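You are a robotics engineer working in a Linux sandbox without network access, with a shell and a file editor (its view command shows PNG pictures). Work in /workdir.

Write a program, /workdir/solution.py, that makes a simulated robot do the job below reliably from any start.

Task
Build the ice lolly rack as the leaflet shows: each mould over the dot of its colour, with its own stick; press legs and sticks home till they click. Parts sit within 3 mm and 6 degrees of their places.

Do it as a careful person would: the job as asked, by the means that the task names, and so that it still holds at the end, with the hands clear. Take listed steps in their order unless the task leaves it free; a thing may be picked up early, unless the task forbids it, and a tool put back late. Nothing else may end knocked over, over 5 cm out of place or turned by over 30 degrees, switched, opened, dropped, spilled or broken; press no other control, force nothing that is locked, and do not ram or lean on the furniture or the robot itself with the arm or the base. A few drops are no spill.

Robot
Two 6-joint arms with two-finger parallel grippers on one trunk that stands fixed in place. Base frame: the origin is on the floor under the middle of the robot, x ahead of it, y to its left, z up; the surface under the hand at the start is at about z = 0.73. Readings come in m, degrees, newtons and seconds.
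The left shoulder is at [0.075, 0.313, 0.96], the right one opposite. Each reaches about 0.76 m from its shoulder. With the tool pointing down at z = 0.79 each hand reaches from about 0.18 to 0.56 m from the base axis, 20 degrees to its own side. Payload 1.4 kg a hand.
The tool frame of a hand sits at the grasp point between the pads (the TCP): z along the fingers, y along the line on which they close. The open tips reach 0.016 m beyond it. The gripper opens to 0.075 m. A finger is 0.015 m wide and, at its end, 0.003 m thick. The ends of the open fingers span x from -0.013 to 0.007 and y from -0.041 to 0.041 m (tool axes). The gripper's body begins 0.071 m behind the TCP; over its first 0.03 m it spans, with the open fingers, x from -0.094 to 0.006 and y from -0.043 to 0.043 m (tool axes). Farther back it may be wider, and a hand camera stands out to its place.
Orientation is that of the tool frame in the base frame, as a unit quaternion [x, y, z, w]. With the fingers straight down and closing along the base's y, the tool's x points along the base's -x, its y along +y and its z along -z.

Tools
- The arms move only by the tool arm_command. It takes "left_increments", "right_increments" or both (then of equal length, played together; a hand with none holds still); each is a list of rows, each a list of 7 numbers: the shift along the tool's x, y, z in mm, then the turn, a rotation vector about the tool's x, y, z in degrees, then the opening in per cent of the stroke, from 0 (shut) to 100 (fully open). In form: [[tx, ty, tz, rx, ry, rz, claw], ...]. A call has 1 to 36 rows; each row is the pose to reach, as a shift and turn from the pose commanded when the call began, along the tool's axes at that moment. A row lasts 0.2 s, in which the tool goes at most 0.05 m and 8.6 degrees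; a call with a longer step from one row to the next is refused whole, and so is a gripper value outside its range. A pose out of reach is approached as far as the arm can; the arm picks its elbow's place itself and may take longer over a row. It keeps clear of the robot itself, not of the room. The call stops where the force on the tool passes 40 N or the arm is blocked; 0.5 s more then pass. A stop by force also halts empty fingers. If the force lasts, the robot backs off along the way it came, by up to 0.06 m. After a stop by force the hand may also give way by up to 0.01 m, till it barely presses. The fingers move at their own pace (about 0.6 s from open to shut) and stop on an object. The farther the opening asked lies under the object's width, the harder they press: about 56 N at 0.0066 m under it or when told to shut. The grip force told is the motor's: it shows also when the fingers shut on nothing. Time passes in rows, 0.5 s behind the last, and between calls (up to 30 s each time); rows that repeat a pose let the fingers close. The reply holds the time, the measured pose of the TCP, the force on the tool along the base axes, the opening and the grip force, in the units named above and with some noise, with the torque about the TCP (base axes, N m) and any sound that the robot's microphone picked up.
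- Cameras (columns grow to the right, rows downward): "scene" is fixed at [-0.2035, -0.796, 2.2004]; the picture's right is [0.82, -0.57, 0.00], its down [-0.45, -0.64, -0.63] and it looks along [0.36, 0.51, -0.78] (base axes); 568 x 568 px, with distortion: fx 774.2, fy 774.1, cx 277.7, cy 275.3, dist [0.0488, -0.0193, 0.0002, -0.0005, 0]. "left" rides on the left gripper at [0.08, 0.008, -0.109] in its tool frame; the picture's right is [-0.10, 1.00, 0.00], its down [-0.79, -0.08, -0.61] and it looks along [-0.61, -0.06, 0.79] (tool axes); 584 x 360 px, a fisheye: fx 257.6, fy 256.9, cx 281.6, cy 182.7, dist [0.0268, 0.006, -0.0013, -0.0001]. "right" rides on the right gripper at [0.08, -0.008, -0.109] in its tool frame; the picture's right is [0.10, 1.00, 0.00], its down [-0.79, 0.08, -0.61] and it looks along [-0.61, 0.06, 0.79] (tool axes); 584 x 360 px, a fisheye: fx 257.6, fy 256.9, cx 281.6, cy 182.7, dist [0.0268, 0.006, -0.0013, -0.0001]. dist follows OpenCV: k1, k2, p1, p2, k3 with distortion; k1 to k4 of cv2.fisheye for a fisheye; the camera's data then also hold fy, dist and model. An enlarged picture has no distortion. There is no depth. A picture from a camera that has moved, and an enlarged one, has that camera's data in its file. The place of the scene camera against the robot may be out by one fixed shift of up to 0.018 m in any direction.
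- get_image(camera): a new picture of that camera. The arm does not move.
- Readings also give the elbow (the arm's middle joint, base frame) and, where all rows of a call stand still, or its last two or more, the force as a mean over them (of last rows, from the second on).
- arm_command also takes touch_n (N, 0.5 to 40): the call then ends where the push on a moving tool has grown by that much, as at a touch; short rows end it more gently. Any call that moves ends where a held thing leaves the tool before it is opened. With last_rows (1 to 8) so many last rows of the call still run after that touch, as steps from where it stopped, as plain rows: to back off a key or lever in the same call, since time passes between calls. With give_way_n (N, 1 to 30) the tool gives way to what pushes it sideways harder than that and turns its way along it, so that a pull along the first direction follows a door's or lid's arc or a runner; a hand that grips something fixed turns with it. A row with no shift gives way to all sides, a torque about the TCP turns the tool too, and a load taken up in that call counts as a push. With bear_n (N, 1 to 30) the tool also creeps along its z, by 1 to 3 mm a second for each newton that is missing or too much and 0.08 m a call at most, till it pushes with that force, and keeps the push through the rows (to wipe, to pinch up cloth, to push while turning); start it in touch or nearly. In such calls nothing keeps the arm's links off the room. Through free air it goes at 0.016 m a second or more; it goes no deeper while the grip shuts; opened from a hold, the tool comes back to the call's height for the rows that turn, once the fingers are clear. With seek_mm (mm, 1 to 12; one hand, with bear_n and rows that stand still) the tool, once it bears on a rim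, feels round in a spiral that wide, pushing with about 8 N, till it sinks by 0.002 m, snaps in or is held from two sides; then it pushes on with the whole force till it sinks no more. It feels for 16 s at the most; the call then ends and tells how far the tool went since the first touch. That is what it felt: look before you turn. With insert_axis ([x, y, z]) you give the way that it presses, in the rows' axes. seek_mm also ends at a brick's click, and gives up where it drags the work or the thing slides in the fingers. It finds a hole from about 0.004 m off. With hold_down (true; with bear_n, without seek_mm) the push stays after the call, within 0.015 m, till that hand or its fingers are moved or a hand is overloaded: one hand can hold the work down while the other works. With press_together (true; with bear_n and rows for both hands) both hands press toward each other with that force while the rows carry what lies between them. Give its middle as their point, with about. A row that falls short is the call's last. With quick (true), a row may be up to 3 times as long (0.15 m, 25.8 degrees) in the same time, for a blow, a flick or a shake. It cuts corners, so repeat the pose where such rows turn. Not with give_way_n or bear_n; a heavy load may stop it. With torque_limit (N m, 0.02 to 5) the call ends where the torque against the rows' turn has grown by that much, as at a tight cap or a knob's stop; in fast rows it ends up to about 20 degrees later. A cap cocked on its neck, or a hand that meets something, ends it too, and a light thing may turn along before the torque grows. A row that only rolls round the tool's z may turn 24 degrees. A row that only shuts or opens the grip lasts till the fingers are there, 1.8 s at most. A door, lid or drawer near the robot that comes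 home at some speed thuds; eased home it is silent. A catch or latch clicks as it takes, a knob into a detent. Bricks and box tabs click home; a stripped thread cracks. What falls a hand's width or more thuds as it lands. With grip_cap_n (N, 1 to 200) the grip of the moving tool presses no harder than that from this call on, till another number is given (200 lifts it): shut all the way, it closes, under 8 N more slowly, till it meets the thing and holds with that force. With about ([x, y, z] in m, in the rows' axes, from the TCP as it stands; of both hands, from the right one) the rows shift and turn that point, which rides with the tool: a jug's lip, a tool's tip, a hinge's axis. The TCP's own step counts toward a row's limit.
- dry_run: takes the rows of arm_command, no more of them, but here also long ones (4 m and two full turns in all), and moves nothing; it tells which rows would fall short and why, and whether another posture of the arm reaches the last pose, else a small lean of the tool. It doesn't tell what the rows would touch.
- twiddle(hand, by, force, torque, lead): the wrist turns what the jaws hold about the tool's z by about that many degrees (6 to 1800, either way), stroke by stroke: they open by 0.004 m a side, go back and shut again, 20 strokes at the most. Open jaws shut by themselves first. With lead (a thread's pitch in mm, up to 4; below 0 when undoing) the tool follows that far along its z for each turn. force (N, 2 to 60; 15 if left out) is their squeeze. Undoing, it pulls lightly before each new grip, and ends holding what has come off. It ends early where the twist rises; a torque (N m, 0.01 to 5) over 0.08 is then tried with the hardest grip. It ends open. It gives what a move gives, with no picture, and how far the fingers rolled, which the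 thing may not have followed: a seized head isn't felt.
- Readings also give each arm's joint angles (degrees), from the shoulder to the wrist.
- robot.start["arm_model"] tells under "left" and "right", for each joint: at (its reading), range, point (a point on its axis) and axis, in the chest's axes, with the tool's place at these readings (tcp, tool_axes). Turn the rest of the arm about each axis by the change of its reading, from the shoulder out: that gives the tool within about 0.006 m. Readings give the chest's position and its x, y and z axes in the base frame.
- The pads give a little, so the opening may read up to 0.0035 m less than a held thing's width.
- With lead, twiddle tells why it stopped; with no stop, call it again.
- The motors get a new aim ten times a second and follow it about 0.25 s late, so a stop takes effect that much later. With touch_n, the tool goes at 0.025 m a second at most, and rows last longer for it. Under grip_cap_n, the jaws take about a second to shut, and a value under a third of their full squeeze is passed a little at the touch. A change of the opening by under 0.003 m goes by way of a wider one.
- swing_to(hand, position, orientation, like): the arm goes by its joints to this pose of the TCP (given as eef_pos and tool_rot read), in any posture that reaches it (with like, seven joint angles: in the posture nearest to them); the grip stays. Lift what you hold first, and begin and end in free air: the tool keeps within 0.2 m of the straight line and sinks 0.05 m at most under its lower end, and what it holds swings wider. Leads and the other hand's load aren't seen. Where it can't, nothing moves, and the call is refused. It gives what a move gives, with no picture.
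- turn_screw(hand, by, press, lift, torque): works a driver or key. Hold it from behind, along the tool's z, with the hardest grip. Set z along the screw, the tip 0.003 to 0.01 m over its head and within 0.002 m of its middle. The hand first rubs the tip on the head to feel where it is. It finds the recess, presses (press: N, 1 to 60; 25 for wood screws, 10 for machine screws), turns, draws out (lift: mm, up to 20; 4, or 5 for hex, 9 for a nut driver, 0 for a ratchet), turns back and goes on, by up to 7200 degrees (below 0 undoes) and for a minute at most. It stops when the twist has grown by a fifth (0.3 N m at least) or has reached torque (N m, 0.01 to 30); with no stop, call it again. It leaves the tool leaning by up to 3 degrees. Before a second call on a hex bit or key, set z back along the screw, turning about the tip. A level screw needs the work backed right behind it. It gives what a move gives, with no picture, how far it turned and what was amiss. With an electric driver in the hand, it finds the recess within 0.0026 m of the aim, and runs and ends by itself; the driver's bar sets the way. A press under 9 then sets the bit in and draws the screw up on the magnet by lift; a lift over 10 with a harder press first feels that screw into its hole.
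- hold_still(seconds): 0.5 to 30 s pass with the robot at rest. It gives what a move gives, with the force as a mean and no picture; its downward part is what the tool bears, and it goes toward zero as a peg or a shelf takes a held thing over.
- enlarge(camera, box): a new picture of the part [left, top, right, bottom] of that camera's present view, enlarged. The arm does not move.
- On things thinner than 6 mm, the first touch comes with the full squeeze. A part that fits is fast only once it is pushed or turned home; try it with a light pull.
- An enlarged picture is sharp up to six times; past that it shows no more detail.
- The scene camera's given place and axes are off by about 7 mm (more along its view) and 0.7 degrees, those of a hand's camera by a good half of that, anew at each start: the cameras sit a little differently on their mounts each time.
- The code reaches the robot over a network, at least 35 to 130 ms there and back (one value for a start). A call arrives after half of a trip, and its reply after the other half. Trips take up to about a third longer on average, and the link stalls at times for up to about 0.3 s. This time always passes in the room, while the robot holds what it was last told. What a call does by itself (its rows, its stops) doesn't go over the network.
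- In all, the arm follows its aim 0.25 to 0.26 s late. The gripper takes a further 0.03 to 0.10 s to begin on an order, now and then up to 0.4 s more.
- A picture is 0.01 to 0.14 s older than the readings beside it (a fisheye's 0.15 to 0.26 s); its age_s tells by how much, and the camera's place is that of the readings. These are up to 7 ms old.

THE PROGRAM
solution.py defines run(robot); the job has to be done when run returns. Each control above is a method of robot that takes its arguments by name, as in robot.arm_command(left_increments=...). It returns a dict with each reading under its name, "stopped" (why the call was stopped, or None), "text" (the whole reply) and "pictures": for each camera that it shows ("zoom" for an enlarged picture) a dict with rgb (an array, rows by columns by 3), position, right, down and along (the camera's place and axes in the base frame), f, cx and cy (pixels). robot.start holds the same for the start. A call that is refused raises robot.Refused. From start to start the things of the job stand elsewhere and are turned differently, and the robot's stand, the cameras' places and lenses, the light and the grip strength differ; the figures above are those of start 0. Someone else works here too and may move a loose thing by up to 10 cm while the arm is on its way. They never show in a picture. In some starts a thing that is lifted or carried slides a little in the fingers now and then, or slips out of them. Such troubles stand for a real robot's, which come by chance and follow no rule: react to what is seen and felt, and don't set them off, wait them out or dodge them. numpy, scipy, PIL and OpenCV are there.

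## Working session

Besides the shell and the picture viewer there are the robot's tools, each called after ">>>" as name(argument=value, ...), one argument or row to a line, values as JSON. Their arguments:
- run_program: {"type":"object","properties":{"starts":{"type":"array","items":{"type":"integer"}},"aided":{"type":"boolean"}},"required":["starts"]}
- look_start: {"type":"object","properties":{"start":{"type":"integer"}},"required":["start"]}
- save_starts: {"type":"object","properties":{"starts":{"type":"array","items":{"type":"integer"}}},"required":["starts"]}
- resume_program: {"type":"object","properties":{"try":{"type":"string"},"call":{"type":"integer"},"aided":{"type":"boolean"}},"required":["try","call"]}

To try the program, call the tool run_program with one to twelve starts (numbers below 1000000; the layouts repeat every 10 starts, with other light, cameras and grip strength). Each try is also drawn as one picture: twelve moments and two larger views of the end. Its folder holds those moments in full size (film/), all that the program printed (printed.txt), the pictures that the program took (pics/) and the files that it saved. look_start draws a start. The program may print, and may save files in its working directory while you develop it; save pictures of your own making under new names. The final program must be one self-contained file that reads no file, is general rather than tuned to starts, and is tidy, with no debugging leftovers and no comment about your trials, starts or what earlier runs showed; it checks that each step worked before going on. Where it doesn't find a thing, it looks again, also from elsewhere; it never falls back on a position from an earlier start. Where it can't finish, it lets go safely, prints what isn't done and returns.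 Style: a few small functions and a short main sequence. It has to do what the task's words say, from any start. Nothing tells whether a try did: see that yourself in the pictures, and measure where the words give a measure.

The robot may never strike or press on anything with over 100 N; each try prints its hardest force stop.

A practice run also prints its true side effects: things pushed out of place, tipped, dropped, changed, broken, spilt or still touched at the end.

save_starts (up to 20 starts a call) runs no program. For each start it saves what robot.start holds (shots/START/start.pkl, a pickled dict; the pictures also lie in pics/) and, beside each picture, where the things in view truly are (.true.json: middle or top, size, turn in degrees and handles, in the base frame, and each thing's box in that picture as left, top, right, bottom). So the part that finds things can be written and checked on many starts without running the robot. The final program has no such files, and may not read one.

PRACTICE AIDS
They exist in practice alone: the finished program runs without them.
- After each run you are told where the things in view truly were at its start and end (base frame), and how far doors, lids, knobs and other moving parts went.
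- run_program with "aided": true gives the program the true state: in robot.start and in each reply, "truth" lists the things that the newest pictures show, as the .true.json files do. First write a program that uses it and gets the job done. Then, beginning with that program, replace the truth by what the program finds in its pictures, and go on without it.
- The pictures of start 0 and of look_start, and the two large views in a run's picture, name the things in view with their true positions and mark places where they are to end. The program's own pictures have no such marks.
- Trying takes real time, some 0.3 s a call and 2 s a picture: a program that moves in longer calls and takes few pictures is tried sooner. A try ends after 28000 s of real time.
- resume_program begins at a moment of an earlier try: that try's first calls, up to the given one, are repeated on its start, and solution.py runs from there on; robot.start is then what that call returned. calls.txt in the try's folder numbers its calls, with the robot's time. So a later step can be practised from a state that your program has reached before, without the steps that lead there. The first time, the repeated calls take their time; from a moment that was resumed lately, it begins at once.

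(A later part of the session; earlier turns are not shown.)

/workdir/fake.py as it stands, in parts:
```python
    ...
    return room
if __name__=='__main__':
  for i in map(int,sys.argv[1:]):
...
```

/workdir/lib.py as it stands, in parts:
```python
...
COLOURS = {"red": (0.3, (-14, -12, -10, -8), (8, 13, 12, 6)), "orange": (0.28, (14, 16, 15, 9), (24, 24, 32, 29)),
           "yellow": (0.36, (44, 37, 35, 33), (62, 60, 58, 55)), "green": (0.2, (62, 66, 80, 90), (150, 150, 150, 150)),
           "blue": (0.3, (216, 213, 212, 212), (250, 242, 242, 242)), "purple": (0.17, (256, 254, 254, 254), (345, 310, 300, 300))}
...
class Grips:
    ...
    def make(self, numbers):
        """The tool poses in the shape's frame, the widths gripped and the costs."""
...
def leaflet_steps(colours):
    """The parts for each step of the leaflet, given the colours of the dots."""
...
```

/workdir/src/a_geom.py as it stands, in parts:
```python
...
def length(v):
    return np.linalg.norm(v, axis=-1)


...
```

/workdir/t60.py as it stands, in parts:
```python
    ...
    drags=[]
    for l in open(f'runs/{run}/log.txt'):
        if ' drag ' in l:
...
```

```bash
cd /workdir; cat > t62.py <<'E'
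from dev import *
import re
def picks(pattern='runs/02[345]_*'):
    out=[]
    for run in sorted(glob.glob(pattern)):
        name=last=cur=None
        for l in open(run+'/log.txt'):
            w=l.split()
            if len(w)<6 or not l.startswith('#'): continue
            if w[4]=='=====': name=' '.join(w[5:-1]); last=None
            elif w[4]=='try': last=(w[5],float(w[6]),np.array(l.split('[')[1].split(']')[0].split(),float))
            elif w[4]=='gripped' and last:
                cur=dict(run=run[5:],n=int(w[0][1:]),name=name,hand=last[0],cost=last[1],numbers=last[2],got=float(w[-2]),want=float(w[-1]),miss=np.array(l.split('[')[1].split(']')[0].split(),float),end='ok',slid=None); out.append(cur); last=None
            elif w[4]=='TROUBLE' and cur and cur['end']=='ok' and cur['slid'] is None and int(w[0][1:])<cur['n']+30 and cur['name']==name: cur['end']=' '.join(w[5:])[:60]
            elif w[4]=='watch' and cur and cur['slid'] is None and cur['end']=='ok' and float(w[5])>.6: cur['slid']=np.array(l.split('[')[1].split(']')[0].split(),float)
    return out
KINDS={k.name:k for k in {p.kind for s in leaflet_steps(list(COLOURS)) for p in s}}
if __name__=='__main__':
    P=picks(); print(len(P),sum(p['end']!='ok' for p in P))
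    for p in P:
        g=KINDS[p['name'].split()[-1]].grips; T,w,c=g.make(p['numbers'][None]); sh=w[0]*500*np.tan(np.radians(np.abs(p['numbers'][5:])))
        big=p['slid'] is not None and (np.abs(p['slid'][3:]).max()>12)
        if p['end']!='ok' or sh.max()>3.5 or big:
            print(p['run'],p['n'],p['name'],p['numbers'].round(0),'c%.1f'%c[0],'w%.0f/%.0f'%(p['got']*1e3,p['want']*1e3),'sh',sh.round(1),'miss%.1f'%length(p['miss'][:3]),p['end'].replace('the ','')[:32],'' if not big else p['slid'].round(0))
E
OMP_NUM_THREADS=1 python3 t62.py | sed -E 's/ +/ /g; s/\. / /g; s/_start/_/'
```

```text
488 44
023_50 737 orange stick [ 1 0 5 27 243 -6 -9.] c1.4 w19/20 sh [1.1 1.7] miss1.1 orange stick has left hand 
023_50 753 yellow stick [ 1 1 3 -0 231 -5 20.] c1.2 w42/46 sh [1.9 8.6] miss0.3 ok [-12 3 18 143 -38 90.]
023_51 265 leg [ 1 0 0 19 128 2 2.] c0.1 w55/56 sh [1.1 1.1] miss0.5 ok [ 5 -0 0 -2 -18 -1.]
023_51 684 blue mould [ 1 1 6 -21 316 -4 -11.] c0.6 w37/38 sh [1.2 3.8] miss3.9 ok 
023_51 1227 orange stick [ 1 0 12 1 221 3 12.] c1.8 w0/46 sh [1.4 5 ] miss0.7 fingers have missed orange stick 
023_52 821 yellow stick [ 1 0 -8 4 57 -13 5.] c1.1 w44/46 sh [5.2 1.8] miss1.9 yellow stick has left hand 
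023_52 843 green stick [ 1 0 3 -20 251 -18 8.] c1.2 w10/10 sh [1.7 0.7] miss1.0 ok [-1 5 1 22 -0 -7.]
023_52 1051 purple stick [ 1 1 6 -0 327 -2 2.] c0.6 w45/46 sh [0.7 1 ] miss0.7 right hand is caught on somethin 
023_52 1079 yellow stick [ 1 1 4 3 310 5 9.] c0.7 w44/46 sh [2.1 3.6] miss2.0 ok 
023_53 408 red mould [ 1 1 2 14 231 -14 -12.] c1.1 w39/38 sh [4.7 4 ] miss0.9 ok 
023_53 451 orange mould [ 1 0 1 6 253 -12 -5.] c0.9 w49/48 sh [5.2 2.1] miss1.2 orange mould is caught on someth 
023_53 625 orange mould [ 1 1 4 14 237 -14 -4.] c1.0 w40/38 sh [4.7 1.3] miss1.0 ok 
023_55 265 leg [ 1 0 -2 51 133 10 3.] c0.4 w56/56 sh [4.9 1.7] miss1.2 ok 
023_55 872 green stick [ 1 1 12 -48 110 -3 -5.] c0.5 w10/10 sh [0.2 0.5] miss1.2 green stick is caught on somethi 
023_57 300 plate [ 1 1 1 -4 190 1 -1.] c0.2 w56/56 sh [0.5 0.5] miss0.7 plate has left hand 
023_58 302 plate [ 1 0 1 -5 145 0 0.] c0.2 w56/56 sh [0 0.] miss0.6 plate has left hand 
023_58 694 orange mould [ 1 1 9 2 326 -2 19.] c1.7 w45/48 sh [0.8 8.5] miss1.2 ok [ 6 2 -4 4 -0 -13.]
023_58 1188 blue stick [ 1 0 -2 -26 279 -27 6.] c1.7 w2/10 sh [2.7 0.5] miss1.0 fingers have missed blue stick 
023_58 1208 blue stick [ 1 0 1 -32 303 -25 -1.] c1.4 w2/10 sh [2.4 0.1] miss0.7 fingers have missed blue stick 
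023_59 315 plate [ 1 0 -5 -0 184 -10 4.] c0.6 w56/56 sh [5.2 2 ] miss1.4 ok 
023_59 933 green stick [ 1 1 -4 28 111 0 0.] c0.9 w19/20 sh [0 0.] miss0.2 right arm was stopped: stopped i 
023_59 1167 purple stick [ 1 0 -6 -20 279 2 -0.] c0.3 w11/10 sh [0.2 0 ] miss1.8 right hand is caught on somethin 
024_70 162 pan [ 1 1 -2 25 224 -10 -4.] c1.3 w55/56 sh [5.1 2 ] miss1.3 ok 
024_70 218 leg [ 0 0 -6 29 170 0 0.] c0.1 w7/8 sh [0 0.] miss0.6 ok [-4 -1 -2 -2 12 1.]
024_71 270 leg [ 1 0 -1 28 137 7 8.] c0.3 w55/56 sh [3.6 4.1] miss1.2 ok 
024_71 1066 blue stick [ 1 1 -10 0 130 1 5.] c1.0 w0/46 sh [0.3 1.8] miss9.3 fingers have missed blue stick 
024_71 1177 blue stick [ 1 1 -11 1 132 4 -12.] c1.4 w45/46 sh [1.8 4.9] miss1.3 ok 
024_71 1296 orange stick [ 1 0 13 0 224 9 10.] c2.5 w2/46 sh [3.6 4.1] miss1.0 fingers have missed orange stick 
024_71 1335 orange stick [ 0 1 -2 -55 38 -21 10.] c1.5 w25/2 sh [0.5 0.2] miss10.3 fingers have missed orange stick 
024_71 1353 orange stick [ 0 1 0 -52 38 -24 8.] c1.6 w26/2 sh [0.6 0.2] miss11.5 fingers have missed orange stick 
024_72 287 leg [ 1 0 -3 23 141 2 2.] c0.1 w56/56 sh [0.8 0.8] miss0.6 ok [-2 -1 -3 0 17 -1.]
024_72 897 yellow stick [ 1 0 -4 4 57 -14 -3.] c0.9 w45/46 sh [5.7 1.1] miss0.7 ok [ 0 2 1 13 0 5.]
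024_73 695 orange mould [ 1 0 1 12 212 20 -1.] c1.1 w46/38 sh [7 0.2] miss1.1 fingers have missed orange mould 
024_73 714 orange mould [ 1 1 7 -27 268 7 -7.] c0.6 w38/38 sh [2.4 2.2] miss0.8 orange mould is caught on someth 
024_73 755 orange mould [ 1 1 4 16 254 5 -3.] c0.9 w39/38 sh [1.7 1.1] miss1.3 orange mould is caught on someth 
024_73 800 orange mould [ 1 1 6 13 259 6 -5.] c0.8 w40/38 sh [2 1.7] miss0.6 left hand is caught on something 
024_73 953 orange mould [ 1 1 -0 14 241 -11 -2.] c0.7 w55/38 sh [3.6 0.8] miss40.1 fingers have missed orange mould 
024_73 980 orange mould [ 1 0 3 13 214 9 -8.] c0.7 w10/38 sh [2.9 2.7] miss1.7 fingers have missed orange mould 
024_73 1008 orange mould [ 1 0 0 -33 268 1 1.] c0.2 w49/36 sh [0.3 0.2] miss45.7 fingers have missed orange mould 
024_73 1025 orange mould [ 1 0 2 -31 272 2 1.] c0.2 w48/36 sh [0.6 0.4] miss46.0 fingers have missed orange mould 
024_73 1043 orange mould [ 1 0 4 -33 271 4 2.] c0.3 w50/36 sh [1.3 0.6] miss47.8 fingers have missed orange mould 
024_73 1613 orange mould [ 1 0 2 -33 272 2 4.] c0.3 w50/36 sh [0.7 1.3] miss64.7 fingers have missed orange mould 
024_74 161 pan [ 1 0 -17 21 164 3 8.] c0.8 w56/56 sh [1.6 3.8] miss0.6 ok 
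024_74 262 leg [ 1 1 2 53 248 12 -5.] c0.6 w58/56 sh [5.8 2.6] miss1.2 leg is caught on something 
024_74 299 leg [ 1 1 2 62 244 15 2.] c0.8 w56/56 sh [7.4 1 ] miss0.6 ok 
024_74 916 orange stick [ 1 1 -1 -42 307 -8 17.] c1.2 w10/10 sh [0.7 1.6] miss0.5 ok [ 2 3 2 16 -7 -11.]
024_75 285 leg [ 1 0 -0 23 128 4 3.] c0.1 w55/56 sh [1.9 1.6] miss1.4 ok [ 6 -1 -2 -4 -16 -3.]
024_77 1048 purple stick [ 1 1 8 1 326 7 11.] c1.0 w44/46 sh [3 4.3] miss1.0 ok 
024_78 159 pan [ 1 1 6 26 157 -9 -6.] c1.1 w56/56 sh [4.3 3.2] miss1.2 ok 
024_78 751 orange mould [ 1 1 11 2 325 -0 20.] c1.7 w47/48 sh [0.1 8.9] miss1.3 ok [ 24 -9 20 -92 25 133.]
024_78 1108 blue stick [ 1 0 0 -25 305 -24 -5.] c1.2 w2/10 sh [2.3 0.5] miss1.3 fingers have missed blue stick 
024_79 158 pan [ 1 1 8 21 171 10 -1.] c0.6 w56/56 sh [5.1 0.5] miss0.9 ok 
024_79 831 leg [ 1 1 -2 48 36 -2 -3.] c0.1 w55/56 sh [1.2 1.3] miss1.2 ok [ 10 0 -1 2 -21 0.]
024_79 1385 leg [ 1 1 -7 60 116 11 23.] c2.4 w55/56 sh [ 5.6 11.9] miss1.2 ok 
024_79 1476 leg [ 1 1 7 21 239 -8 11.] c0.9 w55/56 sh [3.7 5.3] miss0.4 ok 
025_80 987 purple stick [ 0 1 -1 -20 53 2 2.] c0.2 w2/2 sh [0.1 0 ] miss1.1 ok [-2 -1 5 -1 16 0.]
025_81 669 blue mould [ 1 1 6 -19 317 -5 -8.] c0.5 w55/38 sh [1.7 2.7] miss4.9 fingers have missed blue mould 
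025_81 701 blue mould [ 1 1 -0 -22 314 -4 -11.] c0.4 w36/38 sh [1.3 3.7] miss1.3 ok 
025_81 904 yellow stick [ 1 1 2 -1 327 9 11.] c0.8 w36/46 sh [3.9 4.5] miss1.1 fingers have missed yellow stick 
025_81 1010 blue stick [ 1 1 -11 1 132 5 -12.] c1.4 w45/46 sh [2 4.9] miss1.1 blue stick has left hand 
025_81 1051 yellow stick [ 1 1 -5 -44 310 19 -2.] c1.1 w10/10 sh [1.8 0.2] miss0.7 ok [ 1 -0 -1 -19 -1 16.]
025_81 1305 orange stick [ 1 0 12 -0 223 10 13.] c2.0 w2/46 sh [4.3 5.5] miss1.2 fingers have missed orange stick 
025_82 259 leg [ 1 1 1 34 214 6 7.] c0.3 w55/56 sh [3 3.7] miss0.9 ok 
025_82 834 yellow stick [ 1 1 9 2 306 -16 -4.] c1.3 w8/46 sh [6.8 1.7] miss1.4 fingers have missed yellow stick 
025_82 985 purple stick [ 1 0 -5 5 33 10 2.] c0.8 w45/46 sh [4 0.8] miss5.8 ok 
025_82 1152 blue stick [ 1 1 -3 -43 325 3 -6.] c0.5 w11/10 sh [0.3 0.5] miss0.5 ok [-1 -2 3 -5 17 8.]
025_83 164 pan [ 1 0 -14 25 129 -13 6.] c1.7 w57/56 sh [6.6 2.9] miss3.3 pan is caught on something 
025_83 203 pan [ 1 0 -8 25 135 -2 -14.] c1.5 w56/56 sh [1.2 7.3] miss0.5 ok 
025_83 754 orange mould [ 1 1 -1 16 236 -18 5.] c1.4 w2/38 sh [6.3 1.8] miss1.4 fingers have missed orange mould 
025_83 772 orange mould [ 1 1 11 11 259 -11 -16.] c1.4 w47/38 sh [3.8 5.7] miss1.1 fingers have missed orange mould 
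025_83 845 orange mould [ 1 1 -1 14 248 -5 -3.] c0.6 w39/38 sh [1.8 0.8] miss0.8 orange mould has left hand 
025_84 615 blue mould [ 0 0 4 13 134 -3 -4.] c0.6 w23/22 sh [0.7 0.8] miss0.8 blue mould is caught on somethin 
025_85 156 pan [ 1 0 13 22 166 2 12.] c0.9 w55/56 sh [1.2 6 ] miss0.7 ok 
025_85 1021 purple stick [ 1 1 -8 0 124 -9 4.] c0.9 w46/46 sh [3.6 1.5] miss0.4 ok 
025_86 822 yellow stick [ 1 1 -1 -26 338 -3 6.] c0.4 w11/10 sh [0.3 0.6] miss1.6 ok [ -0 0 4 2 25 -13.]
025_87 253 leg [ 1 0 1 46 140 4 5.] c0.2 w70/56 sh [1.7 2.4] miss2.1 fingers have missed leg 
025_87 1061 purple stick [ 1 1 4 0 319 10 6.] c0.7 w44/46 sh [4.1 2.5] miss0.7 ok 
025_88 715 orange mould [ 1 1 11 3 325 0 19.] c1.8 w70/48 sh [0.1 8.3] miss1.1 fingers have missed orange mould 
025_88 754 orange mould [ 1 1 9 3 325 0 21.] c1.7 w69/48 sh [0 9.1] miss5.6 fingers have missed orange mould 
025_88 809 orange mould [ 1 1 10 3 326 1 23.] c2.1 w71/48 sh [ 0.3 10.1] miss27.7 fingers have missed orange mould 
025_88 876 orange mould [ 1 1 12 1 325 5 16.] c2.3 w46/48 sh [1.9 7.1] miss1.0 ok 
025_88 1256 blue stick [ 1 0 1 -30 308 -21 -6.] c1.1 w10/10 sh [2 0.6] miss0.9 blue stick has left hand 
025_89 156 pan [ 1 1 -0 26 161 8 -2.] c1.0 w56/56 sh [4.2 0.9] miss0.8 ok 
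025_89 341 plate [ 1 0 3 1 181 -11 -0.] c0.7 w10/56 sh [5.6 0.1] miss0.7 fingers have missed plate 
```

```bash
cd /workdir; ls; wc -l src/*; cat build.sh; cat src/i_plan.py
```

```text
__pycache__
build.sh
dev.py
dev2.py
e1.py
edit.py
ev.sh
exp
fake.py
lg.sh
lib.py
mont.py
old
pics
rp.py
runs
shots
solution.py
src
st.sh
start0
t1.py
t10.py
t11.py
t12.py
t13.py
t14.py
t15.py
t16.py
t17.py
t18.py
t19.py
t2.py
t20.py
t21.py
t22.py
t23.py
t24.py
t25.py
t26.py
t27.py
t28.py
t29.py
t3.py
t30.py
t31.py
t32.py
t33.py
t34.py
t35.py
t36.py
t37.py
t38.py
t39.py
t4.py
t40.py
t41.py
t42.py
t43.py
t44.py
t45.py
t46.py
t47.py
t48.py
t49.py
t5.py
t50.py
t51.py
t52.py
t53.py
t54.py
t55.py
t56.py
t57.py
t58.py
t59.py
t6.py
t60.py
t61.py
t62.py
t7.py
t8.py
t9.py
v
   175 src/a_geom.py
    96 src/b_view.py
   162 src/c_shape.py
    78 src/d_model.py
   159 src/e_fit.py
   289 src/f_arm.py
   124 src/g_room.py
   161 src/h_find.py
   181 src/i_plan.py
    55 src/j_parts.py
   265 src/k_moves.py
   257 src/l_place.py
   125 src/m_main.py
  2127 total
#!/bin/bash
# usage: build.sh files...  -> solution.py
cd /workdir; cat src/[a-y]_*.py > lib.py; cat lib.py "$@" > solution.py; python3 -m py_compile solution.py


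# ---------------------------------------------------------------- grips

HALF_TURNS = spin(2, [0, 180])
PAD_POINT = np.array([0.001, 0, 0.010])


def pad_points():
    """Points (x, z) on a finger's inner face, counted from the pad's point in mm, and which of them are sure to hold."""
    x, z = lattice((-59, -39), (7, 15), 2).reshape(-1, 2).T
    inside = x - np.interp(z, (-38, -22, 16), (-56, -37, -3))
    return (np.c_[x, z] - 1000 * PAD_POINT[::2])[inside >= 0], ((inside >= 2) & (x <= 5) & (z <= 13) & (z > -12))[inside >= 0]


def hand_balls(T, opening):
    """The balls of either gripper alone."""
    return np.concatenate([carry_balls(T, finger_pair(opening)), carry_balls(T, np.vstack([PALM, *CAMERA.values()]))], -2)


def backed(T, by):
    """The tool pose T drawn back along the fingers."""
    return T @ pose((0, 0, -by))


class Grips:
    """The ways to grip a shape.

    A grip is seven numbers: the axis of closing (0 for y, 1 for x), which way round the hand is, the place of
    the pads on that face (two, in mm), the angle from which the fingers come, and two angles of skew.
    """

    def __init__(self, shape, random):
        self.shape, (self.pad, self.firm) = shape, pad_points()
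        self.low = np.floor(1000 * shape.corners.min(0)).astype(int) - 3
        high = np.ceil(1000 * shape.corners.max(0)).astype(int) + 3
        solid = np.array([shape.distance(slab / 1000) < 1e-5 for slab in lattice(self.low, high, 1)])
        self.faces = [solid.sum(1), solid.sum(0)]
        spots = [(axis, *(cell + self.low[[axis, 2]])) for axis, face in enumerate(self.faces)
                 for cell in np.argwhere((face > 0) & (face < 64))]
        axis, u, z = np.array(spots)[random.integers(len(spots), size=12000)].T
        numbers = np.c_[axis, random.integers(2, size=len(u)), u, z, random.uniform(0, 360, len(u)), 0 * u, 0 * u]
        T, width, cost = self.make(numbers)
        keep = np.flatnonzero(cost < 1.5)[:4000]
        for by in (0, 0.02, 0.05):
            keep = keep[clearance(hand_balls(backed(T[keep], by), width[keep] + 0.012), [(pose(), shape)]) > 0.002]
        self.numbers = numbers[keep]
        best = keep[np.argsort(cost[keep])]
        self.cell = np.array([0.1, 0.1, 400 * shape.radius, np.clip(200 * np.ptp(shape.corners[:, 2]), 4, 20), 16])
        best = best[thinned(numbers[best, :5], self.cell)]
        self.T, self.width, self.cost, self.shared = T[best], width[best], cost[best], {}

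    def make(self, numbers):
        """The tool poses in the shape's frame, the widths gripped and the costs."""
        if len(numbers) > 1500:
            return map(np.concatenate, zip(*map(self.make, np.array_split(numbers, 2))))
        axis, flip, u, z, angle, roll, yaw = numbers.T
        square = shifted(spin(1, angle) @ spin(2, 180 * flip), np.c_[u, 0 * u, z] / 1000)
        covered = np.rint(self.pad @ np.swapaxes(square[:, :3:2, :3:2], 1, 2) + np.c_[u, z][:, None]).astype(int)
        most, least = np.zeros((2,) + covered.shape[:2])
        for k, face in enumerate(self.faces):
            cells = tuple(np.moveaxis((covered[axis == k] - self.low[[k, 2]]).clip(0, np.array(face.shape) - 1), -1, 0))
            most[axis == k], least[axis == k] = ndimage.maximum_filter(face, 3)[cells], face[cells]
        width = most.max(1)
        touch = (least >= width[:, None] - 2) & (least > 0) & self.firm
        count = touch.sum(1) + 1e-6
        spread = np.sqrt((touch @ (self.pad ** 2).sum(1) / count - ((touch @ self.pad / count[:, None]) ** 2).sum(1)).clip(0.01))
        lever = length((touch[..., None] * covered).sum(1) / count[:, None] / 1000 - (0, self.shape.middle[2]))
        skew = np.hypot(roll, yaw)
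        cost = 2.5 / count + (0.5 + 2 * lever * self.shape.radius / 0.003) / spread + (skew / 25) ** 2 + (skew > 28) * 9 + (width > 63) * 9
        T = spin(2, 90 * axis) @ square @ spin(0, roll) @ spin(2, yaw) @ pose(-PAD_POINT)
        return T, (width - 0.5) / 1000, cost

    def beside(self, grip, width):
        """The cost of each grip for a second hand, while one hand has the part by this grip."""
        key = grip.round(4).tobytes()
        if key not in self.shared:
            first = np.vstack([hand_balls(grip, width), hand_balls(grip, width + 0.011), hand_balls(backed(grip, 0.025), width + 0.011)])
            free, space = np.arange(len(self.T)), np.full(len(self.T), 0.012)
            for by, wider in ((0, 0.011), (0, 0), (0.025, 0.011)):
                second = hand_balls(backed(self.T[free], by), self.width[free] + wider)
                space[free] = np.minimum(space[free], clearance(second, [], first, 0.012))
                free = free[space[free] > 0.003]
            self.shared[key] = np.where(space > 0.003, 1.5 + self.cost + 0.005 / space.clip(0.003), 99)
        return self.shared[key]


def opening_for(width, numbers):
    return np.minimum(width + 0.011 + 0.0005 * np.hypot(numbers[..., 5], numbers[..., 6]), STROKE)


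def tightness(spare, space):
    """The cost of a posture near the joints' ends or near an obstacle; over 10 where it can't be taken."""
    lack = (1.5 - spare).clip(0) / 3 + (0.001 - space).clip(0) * 1000
    return np.where(lack > 0, 10 + lack, (3 / spare.clip(1) + 0.003 / space.clip(0.001) - 0.3).clip(0))


def pose_costs(arm, T, opening, things):
    """The cost of each of several tool poses."""
    q, spare = arm.solve(T)
    space, able = np.full(len(T), -0.03), np.flatnonzero(spare > -20)
    if len(able):
        balls = arm.balls(q[able], np.broadcast_to(opening, len(T))[able])
        space[able] = clearance(balls, things + arm.stand, most=0.015)
    return tightness(spare, space) + ramp(q[:, 2], 60, 30)


def place_costs(arm, part, grips, width, held=False):
    """For each of the part's two ways round and each grip, the cost of putting it in its place.

    A grip that is only planned must have some room to spare; from one that is held, the part may slide the last bit.
    """
    costs, things = [], arm.room.things(part)
    short = part.kind.drop if held else min(part.kind.drop - 0.0015, 0)
    for turn in HALF_TURNS:
        T = shifted(part.goal @ turn @ grips, short * Z)
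        cost = 0.8 * (1 + T[:, 2, 2]) + pose_costs(arm, T, width + 0.008, things)
        for other, opening in ((shifted(T, (part.kind.entry + 0.02) * Z), width), (backed(T, 0.04), width + 0.008)):
            able = cost < 10
            more = pose_costs(arm, other[able], np.broadcast_to(opening, len(T))[able], things)
            cost[able] += np.where(more < 10, 0.3 * more, more)
        costs.append(cost)
    return np.array(costs)


def held_costs(arm):
    """The cost of putting the load in its place as it is held, for each of its two ways round."""
    return place_costs(arm, arm.load, inv(arm.in_hand)[None], np.array([arm.width + 0.001]), held=True)[:, 0]


def pick_grips(arm, part, things):
    """Grips with which the arm can take hold of the part, and their costs, cheapest first."""
    grips, random = part.kind.grips, arm.room.random
    tried = np.tile(grips.numbers, (3, 1))
    tried[len(grips.numbers):, 5:] = random.normal(0, 12, (2 * len(grips.numbers), 2))
    numbers, costs = np.zeros((0, 7)), np.zeros(0)
    for scale in (1.5, 1.5, 1, 1, 0.6, 0.6, 0.3):
        T, width, cost = grips.make(tried)
        T, spare = part.pose @ T, arm.solve(part.pose @ T)[1]
        keep = np.flatnonzero((cost < 3) & (spare > -20) & (T[:, 2, 2] < 0.3))[:2500]
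        if not len(keep):
            break
        opening = opening_for(width[keep], tried[keep])
        cost = cost[keep] + pose_costs(arm, T[keep], opening, things + [(part.pose, part.shape)])
        numbers, costs = np.vstack([numbers, tried[keep]]), np.r_[costs, cost]
        order = np.argsort(costs)
        order = order[np.sort(thinned(numbers[order, :5], grips.cell))][:400]
        numbers, costs = numbers[order], costs[order]
        tried = numbers[np.minimum(*random.integers(min(len(numbers), 90), size=(2, 500)))]
        tried = tried + scale * random.normal(size=tried.shape) * (0, 0, 2, 2, 5, 5, 5)
    return numbers, costs


def onward_costs(arm, part):
    """The cost of bringing the part to its place once the arm has it, for each grip, with one handover at the most."""
    grips = part.kind.grips
    own, others = (place_costs(hand, part, grips.T, grips.width).min(0) for hand in (arm, arm.other))
    best = np.argsort(others + grips.cost)[:120:3]
    passed = [grips.beside(grips.T[k], grips.width[k]) - grips.cost + grips.cost[k] + others[k] for k in best]
    return np.minimum(own, np.min(passed, 0))


def meeting(giver, grip, width):
    """A pose in the air at which the giver's load can be taken with a grip, or None."""
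    room, taker, part = giver.room, giver.other, giver.load
    places = carry(room.robot_pose, room.random.uniform((0.2, -0.22, 0.86), (0.46, 0.22, 1.08), (3, len(ANY_TURNS), 3)))
    poses = shifted(ANY_TURNS, places)[places[..., 0] > -0.15]
    ends = [(giver, inv(giver.in_hand), 0), (taker, grip, 0), (taker, grip, 0.06), (giver, inv(giver.in_hand), 0.05)]
    for arm, T, by in ends:
        poses = poses[arm.solve(backed(poses @ T, by))[1] > 5]
    postures = [arm.solve(backed(poses @ T, by)) for arm, T, by in ends]
    cost = sum(3 / spare + ramp(q[:, 2], 60, 30) for q, spare in postures) + 4 * poses[:, 2, 3]
    cost += length(postures[0][0] - giver.q) / 300 + ramp(np.abs(carry(inv(part.goal), poses[:, :3, 3])[:, 0]), 0.1, 0.06)
    things = room.things(part)
    for k in np.argsort(cost)[:150]:
        given, taken, coming, going = (arm.balls(q[k], wide) for (arm, _, _), (q, _), wide in zip(
            ends, postures, np.array([giver.width, width, width, giver.width]) + 0.011))
        bodies = np.vstack([given, taken, coming, going, carry_balls(poses[k], part.shape.balls)])
        apart = min(clearance(a[None, 2 * len(FINGER):], [], b[2 * len(FINGER):])[0] for a, b in ((given, taken), (given, coming), (going, taken)))
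        if apart > 0.015 and clearance(bodies[None], things + giver.stand)[0] > 0.025:
            return poses[k]
```

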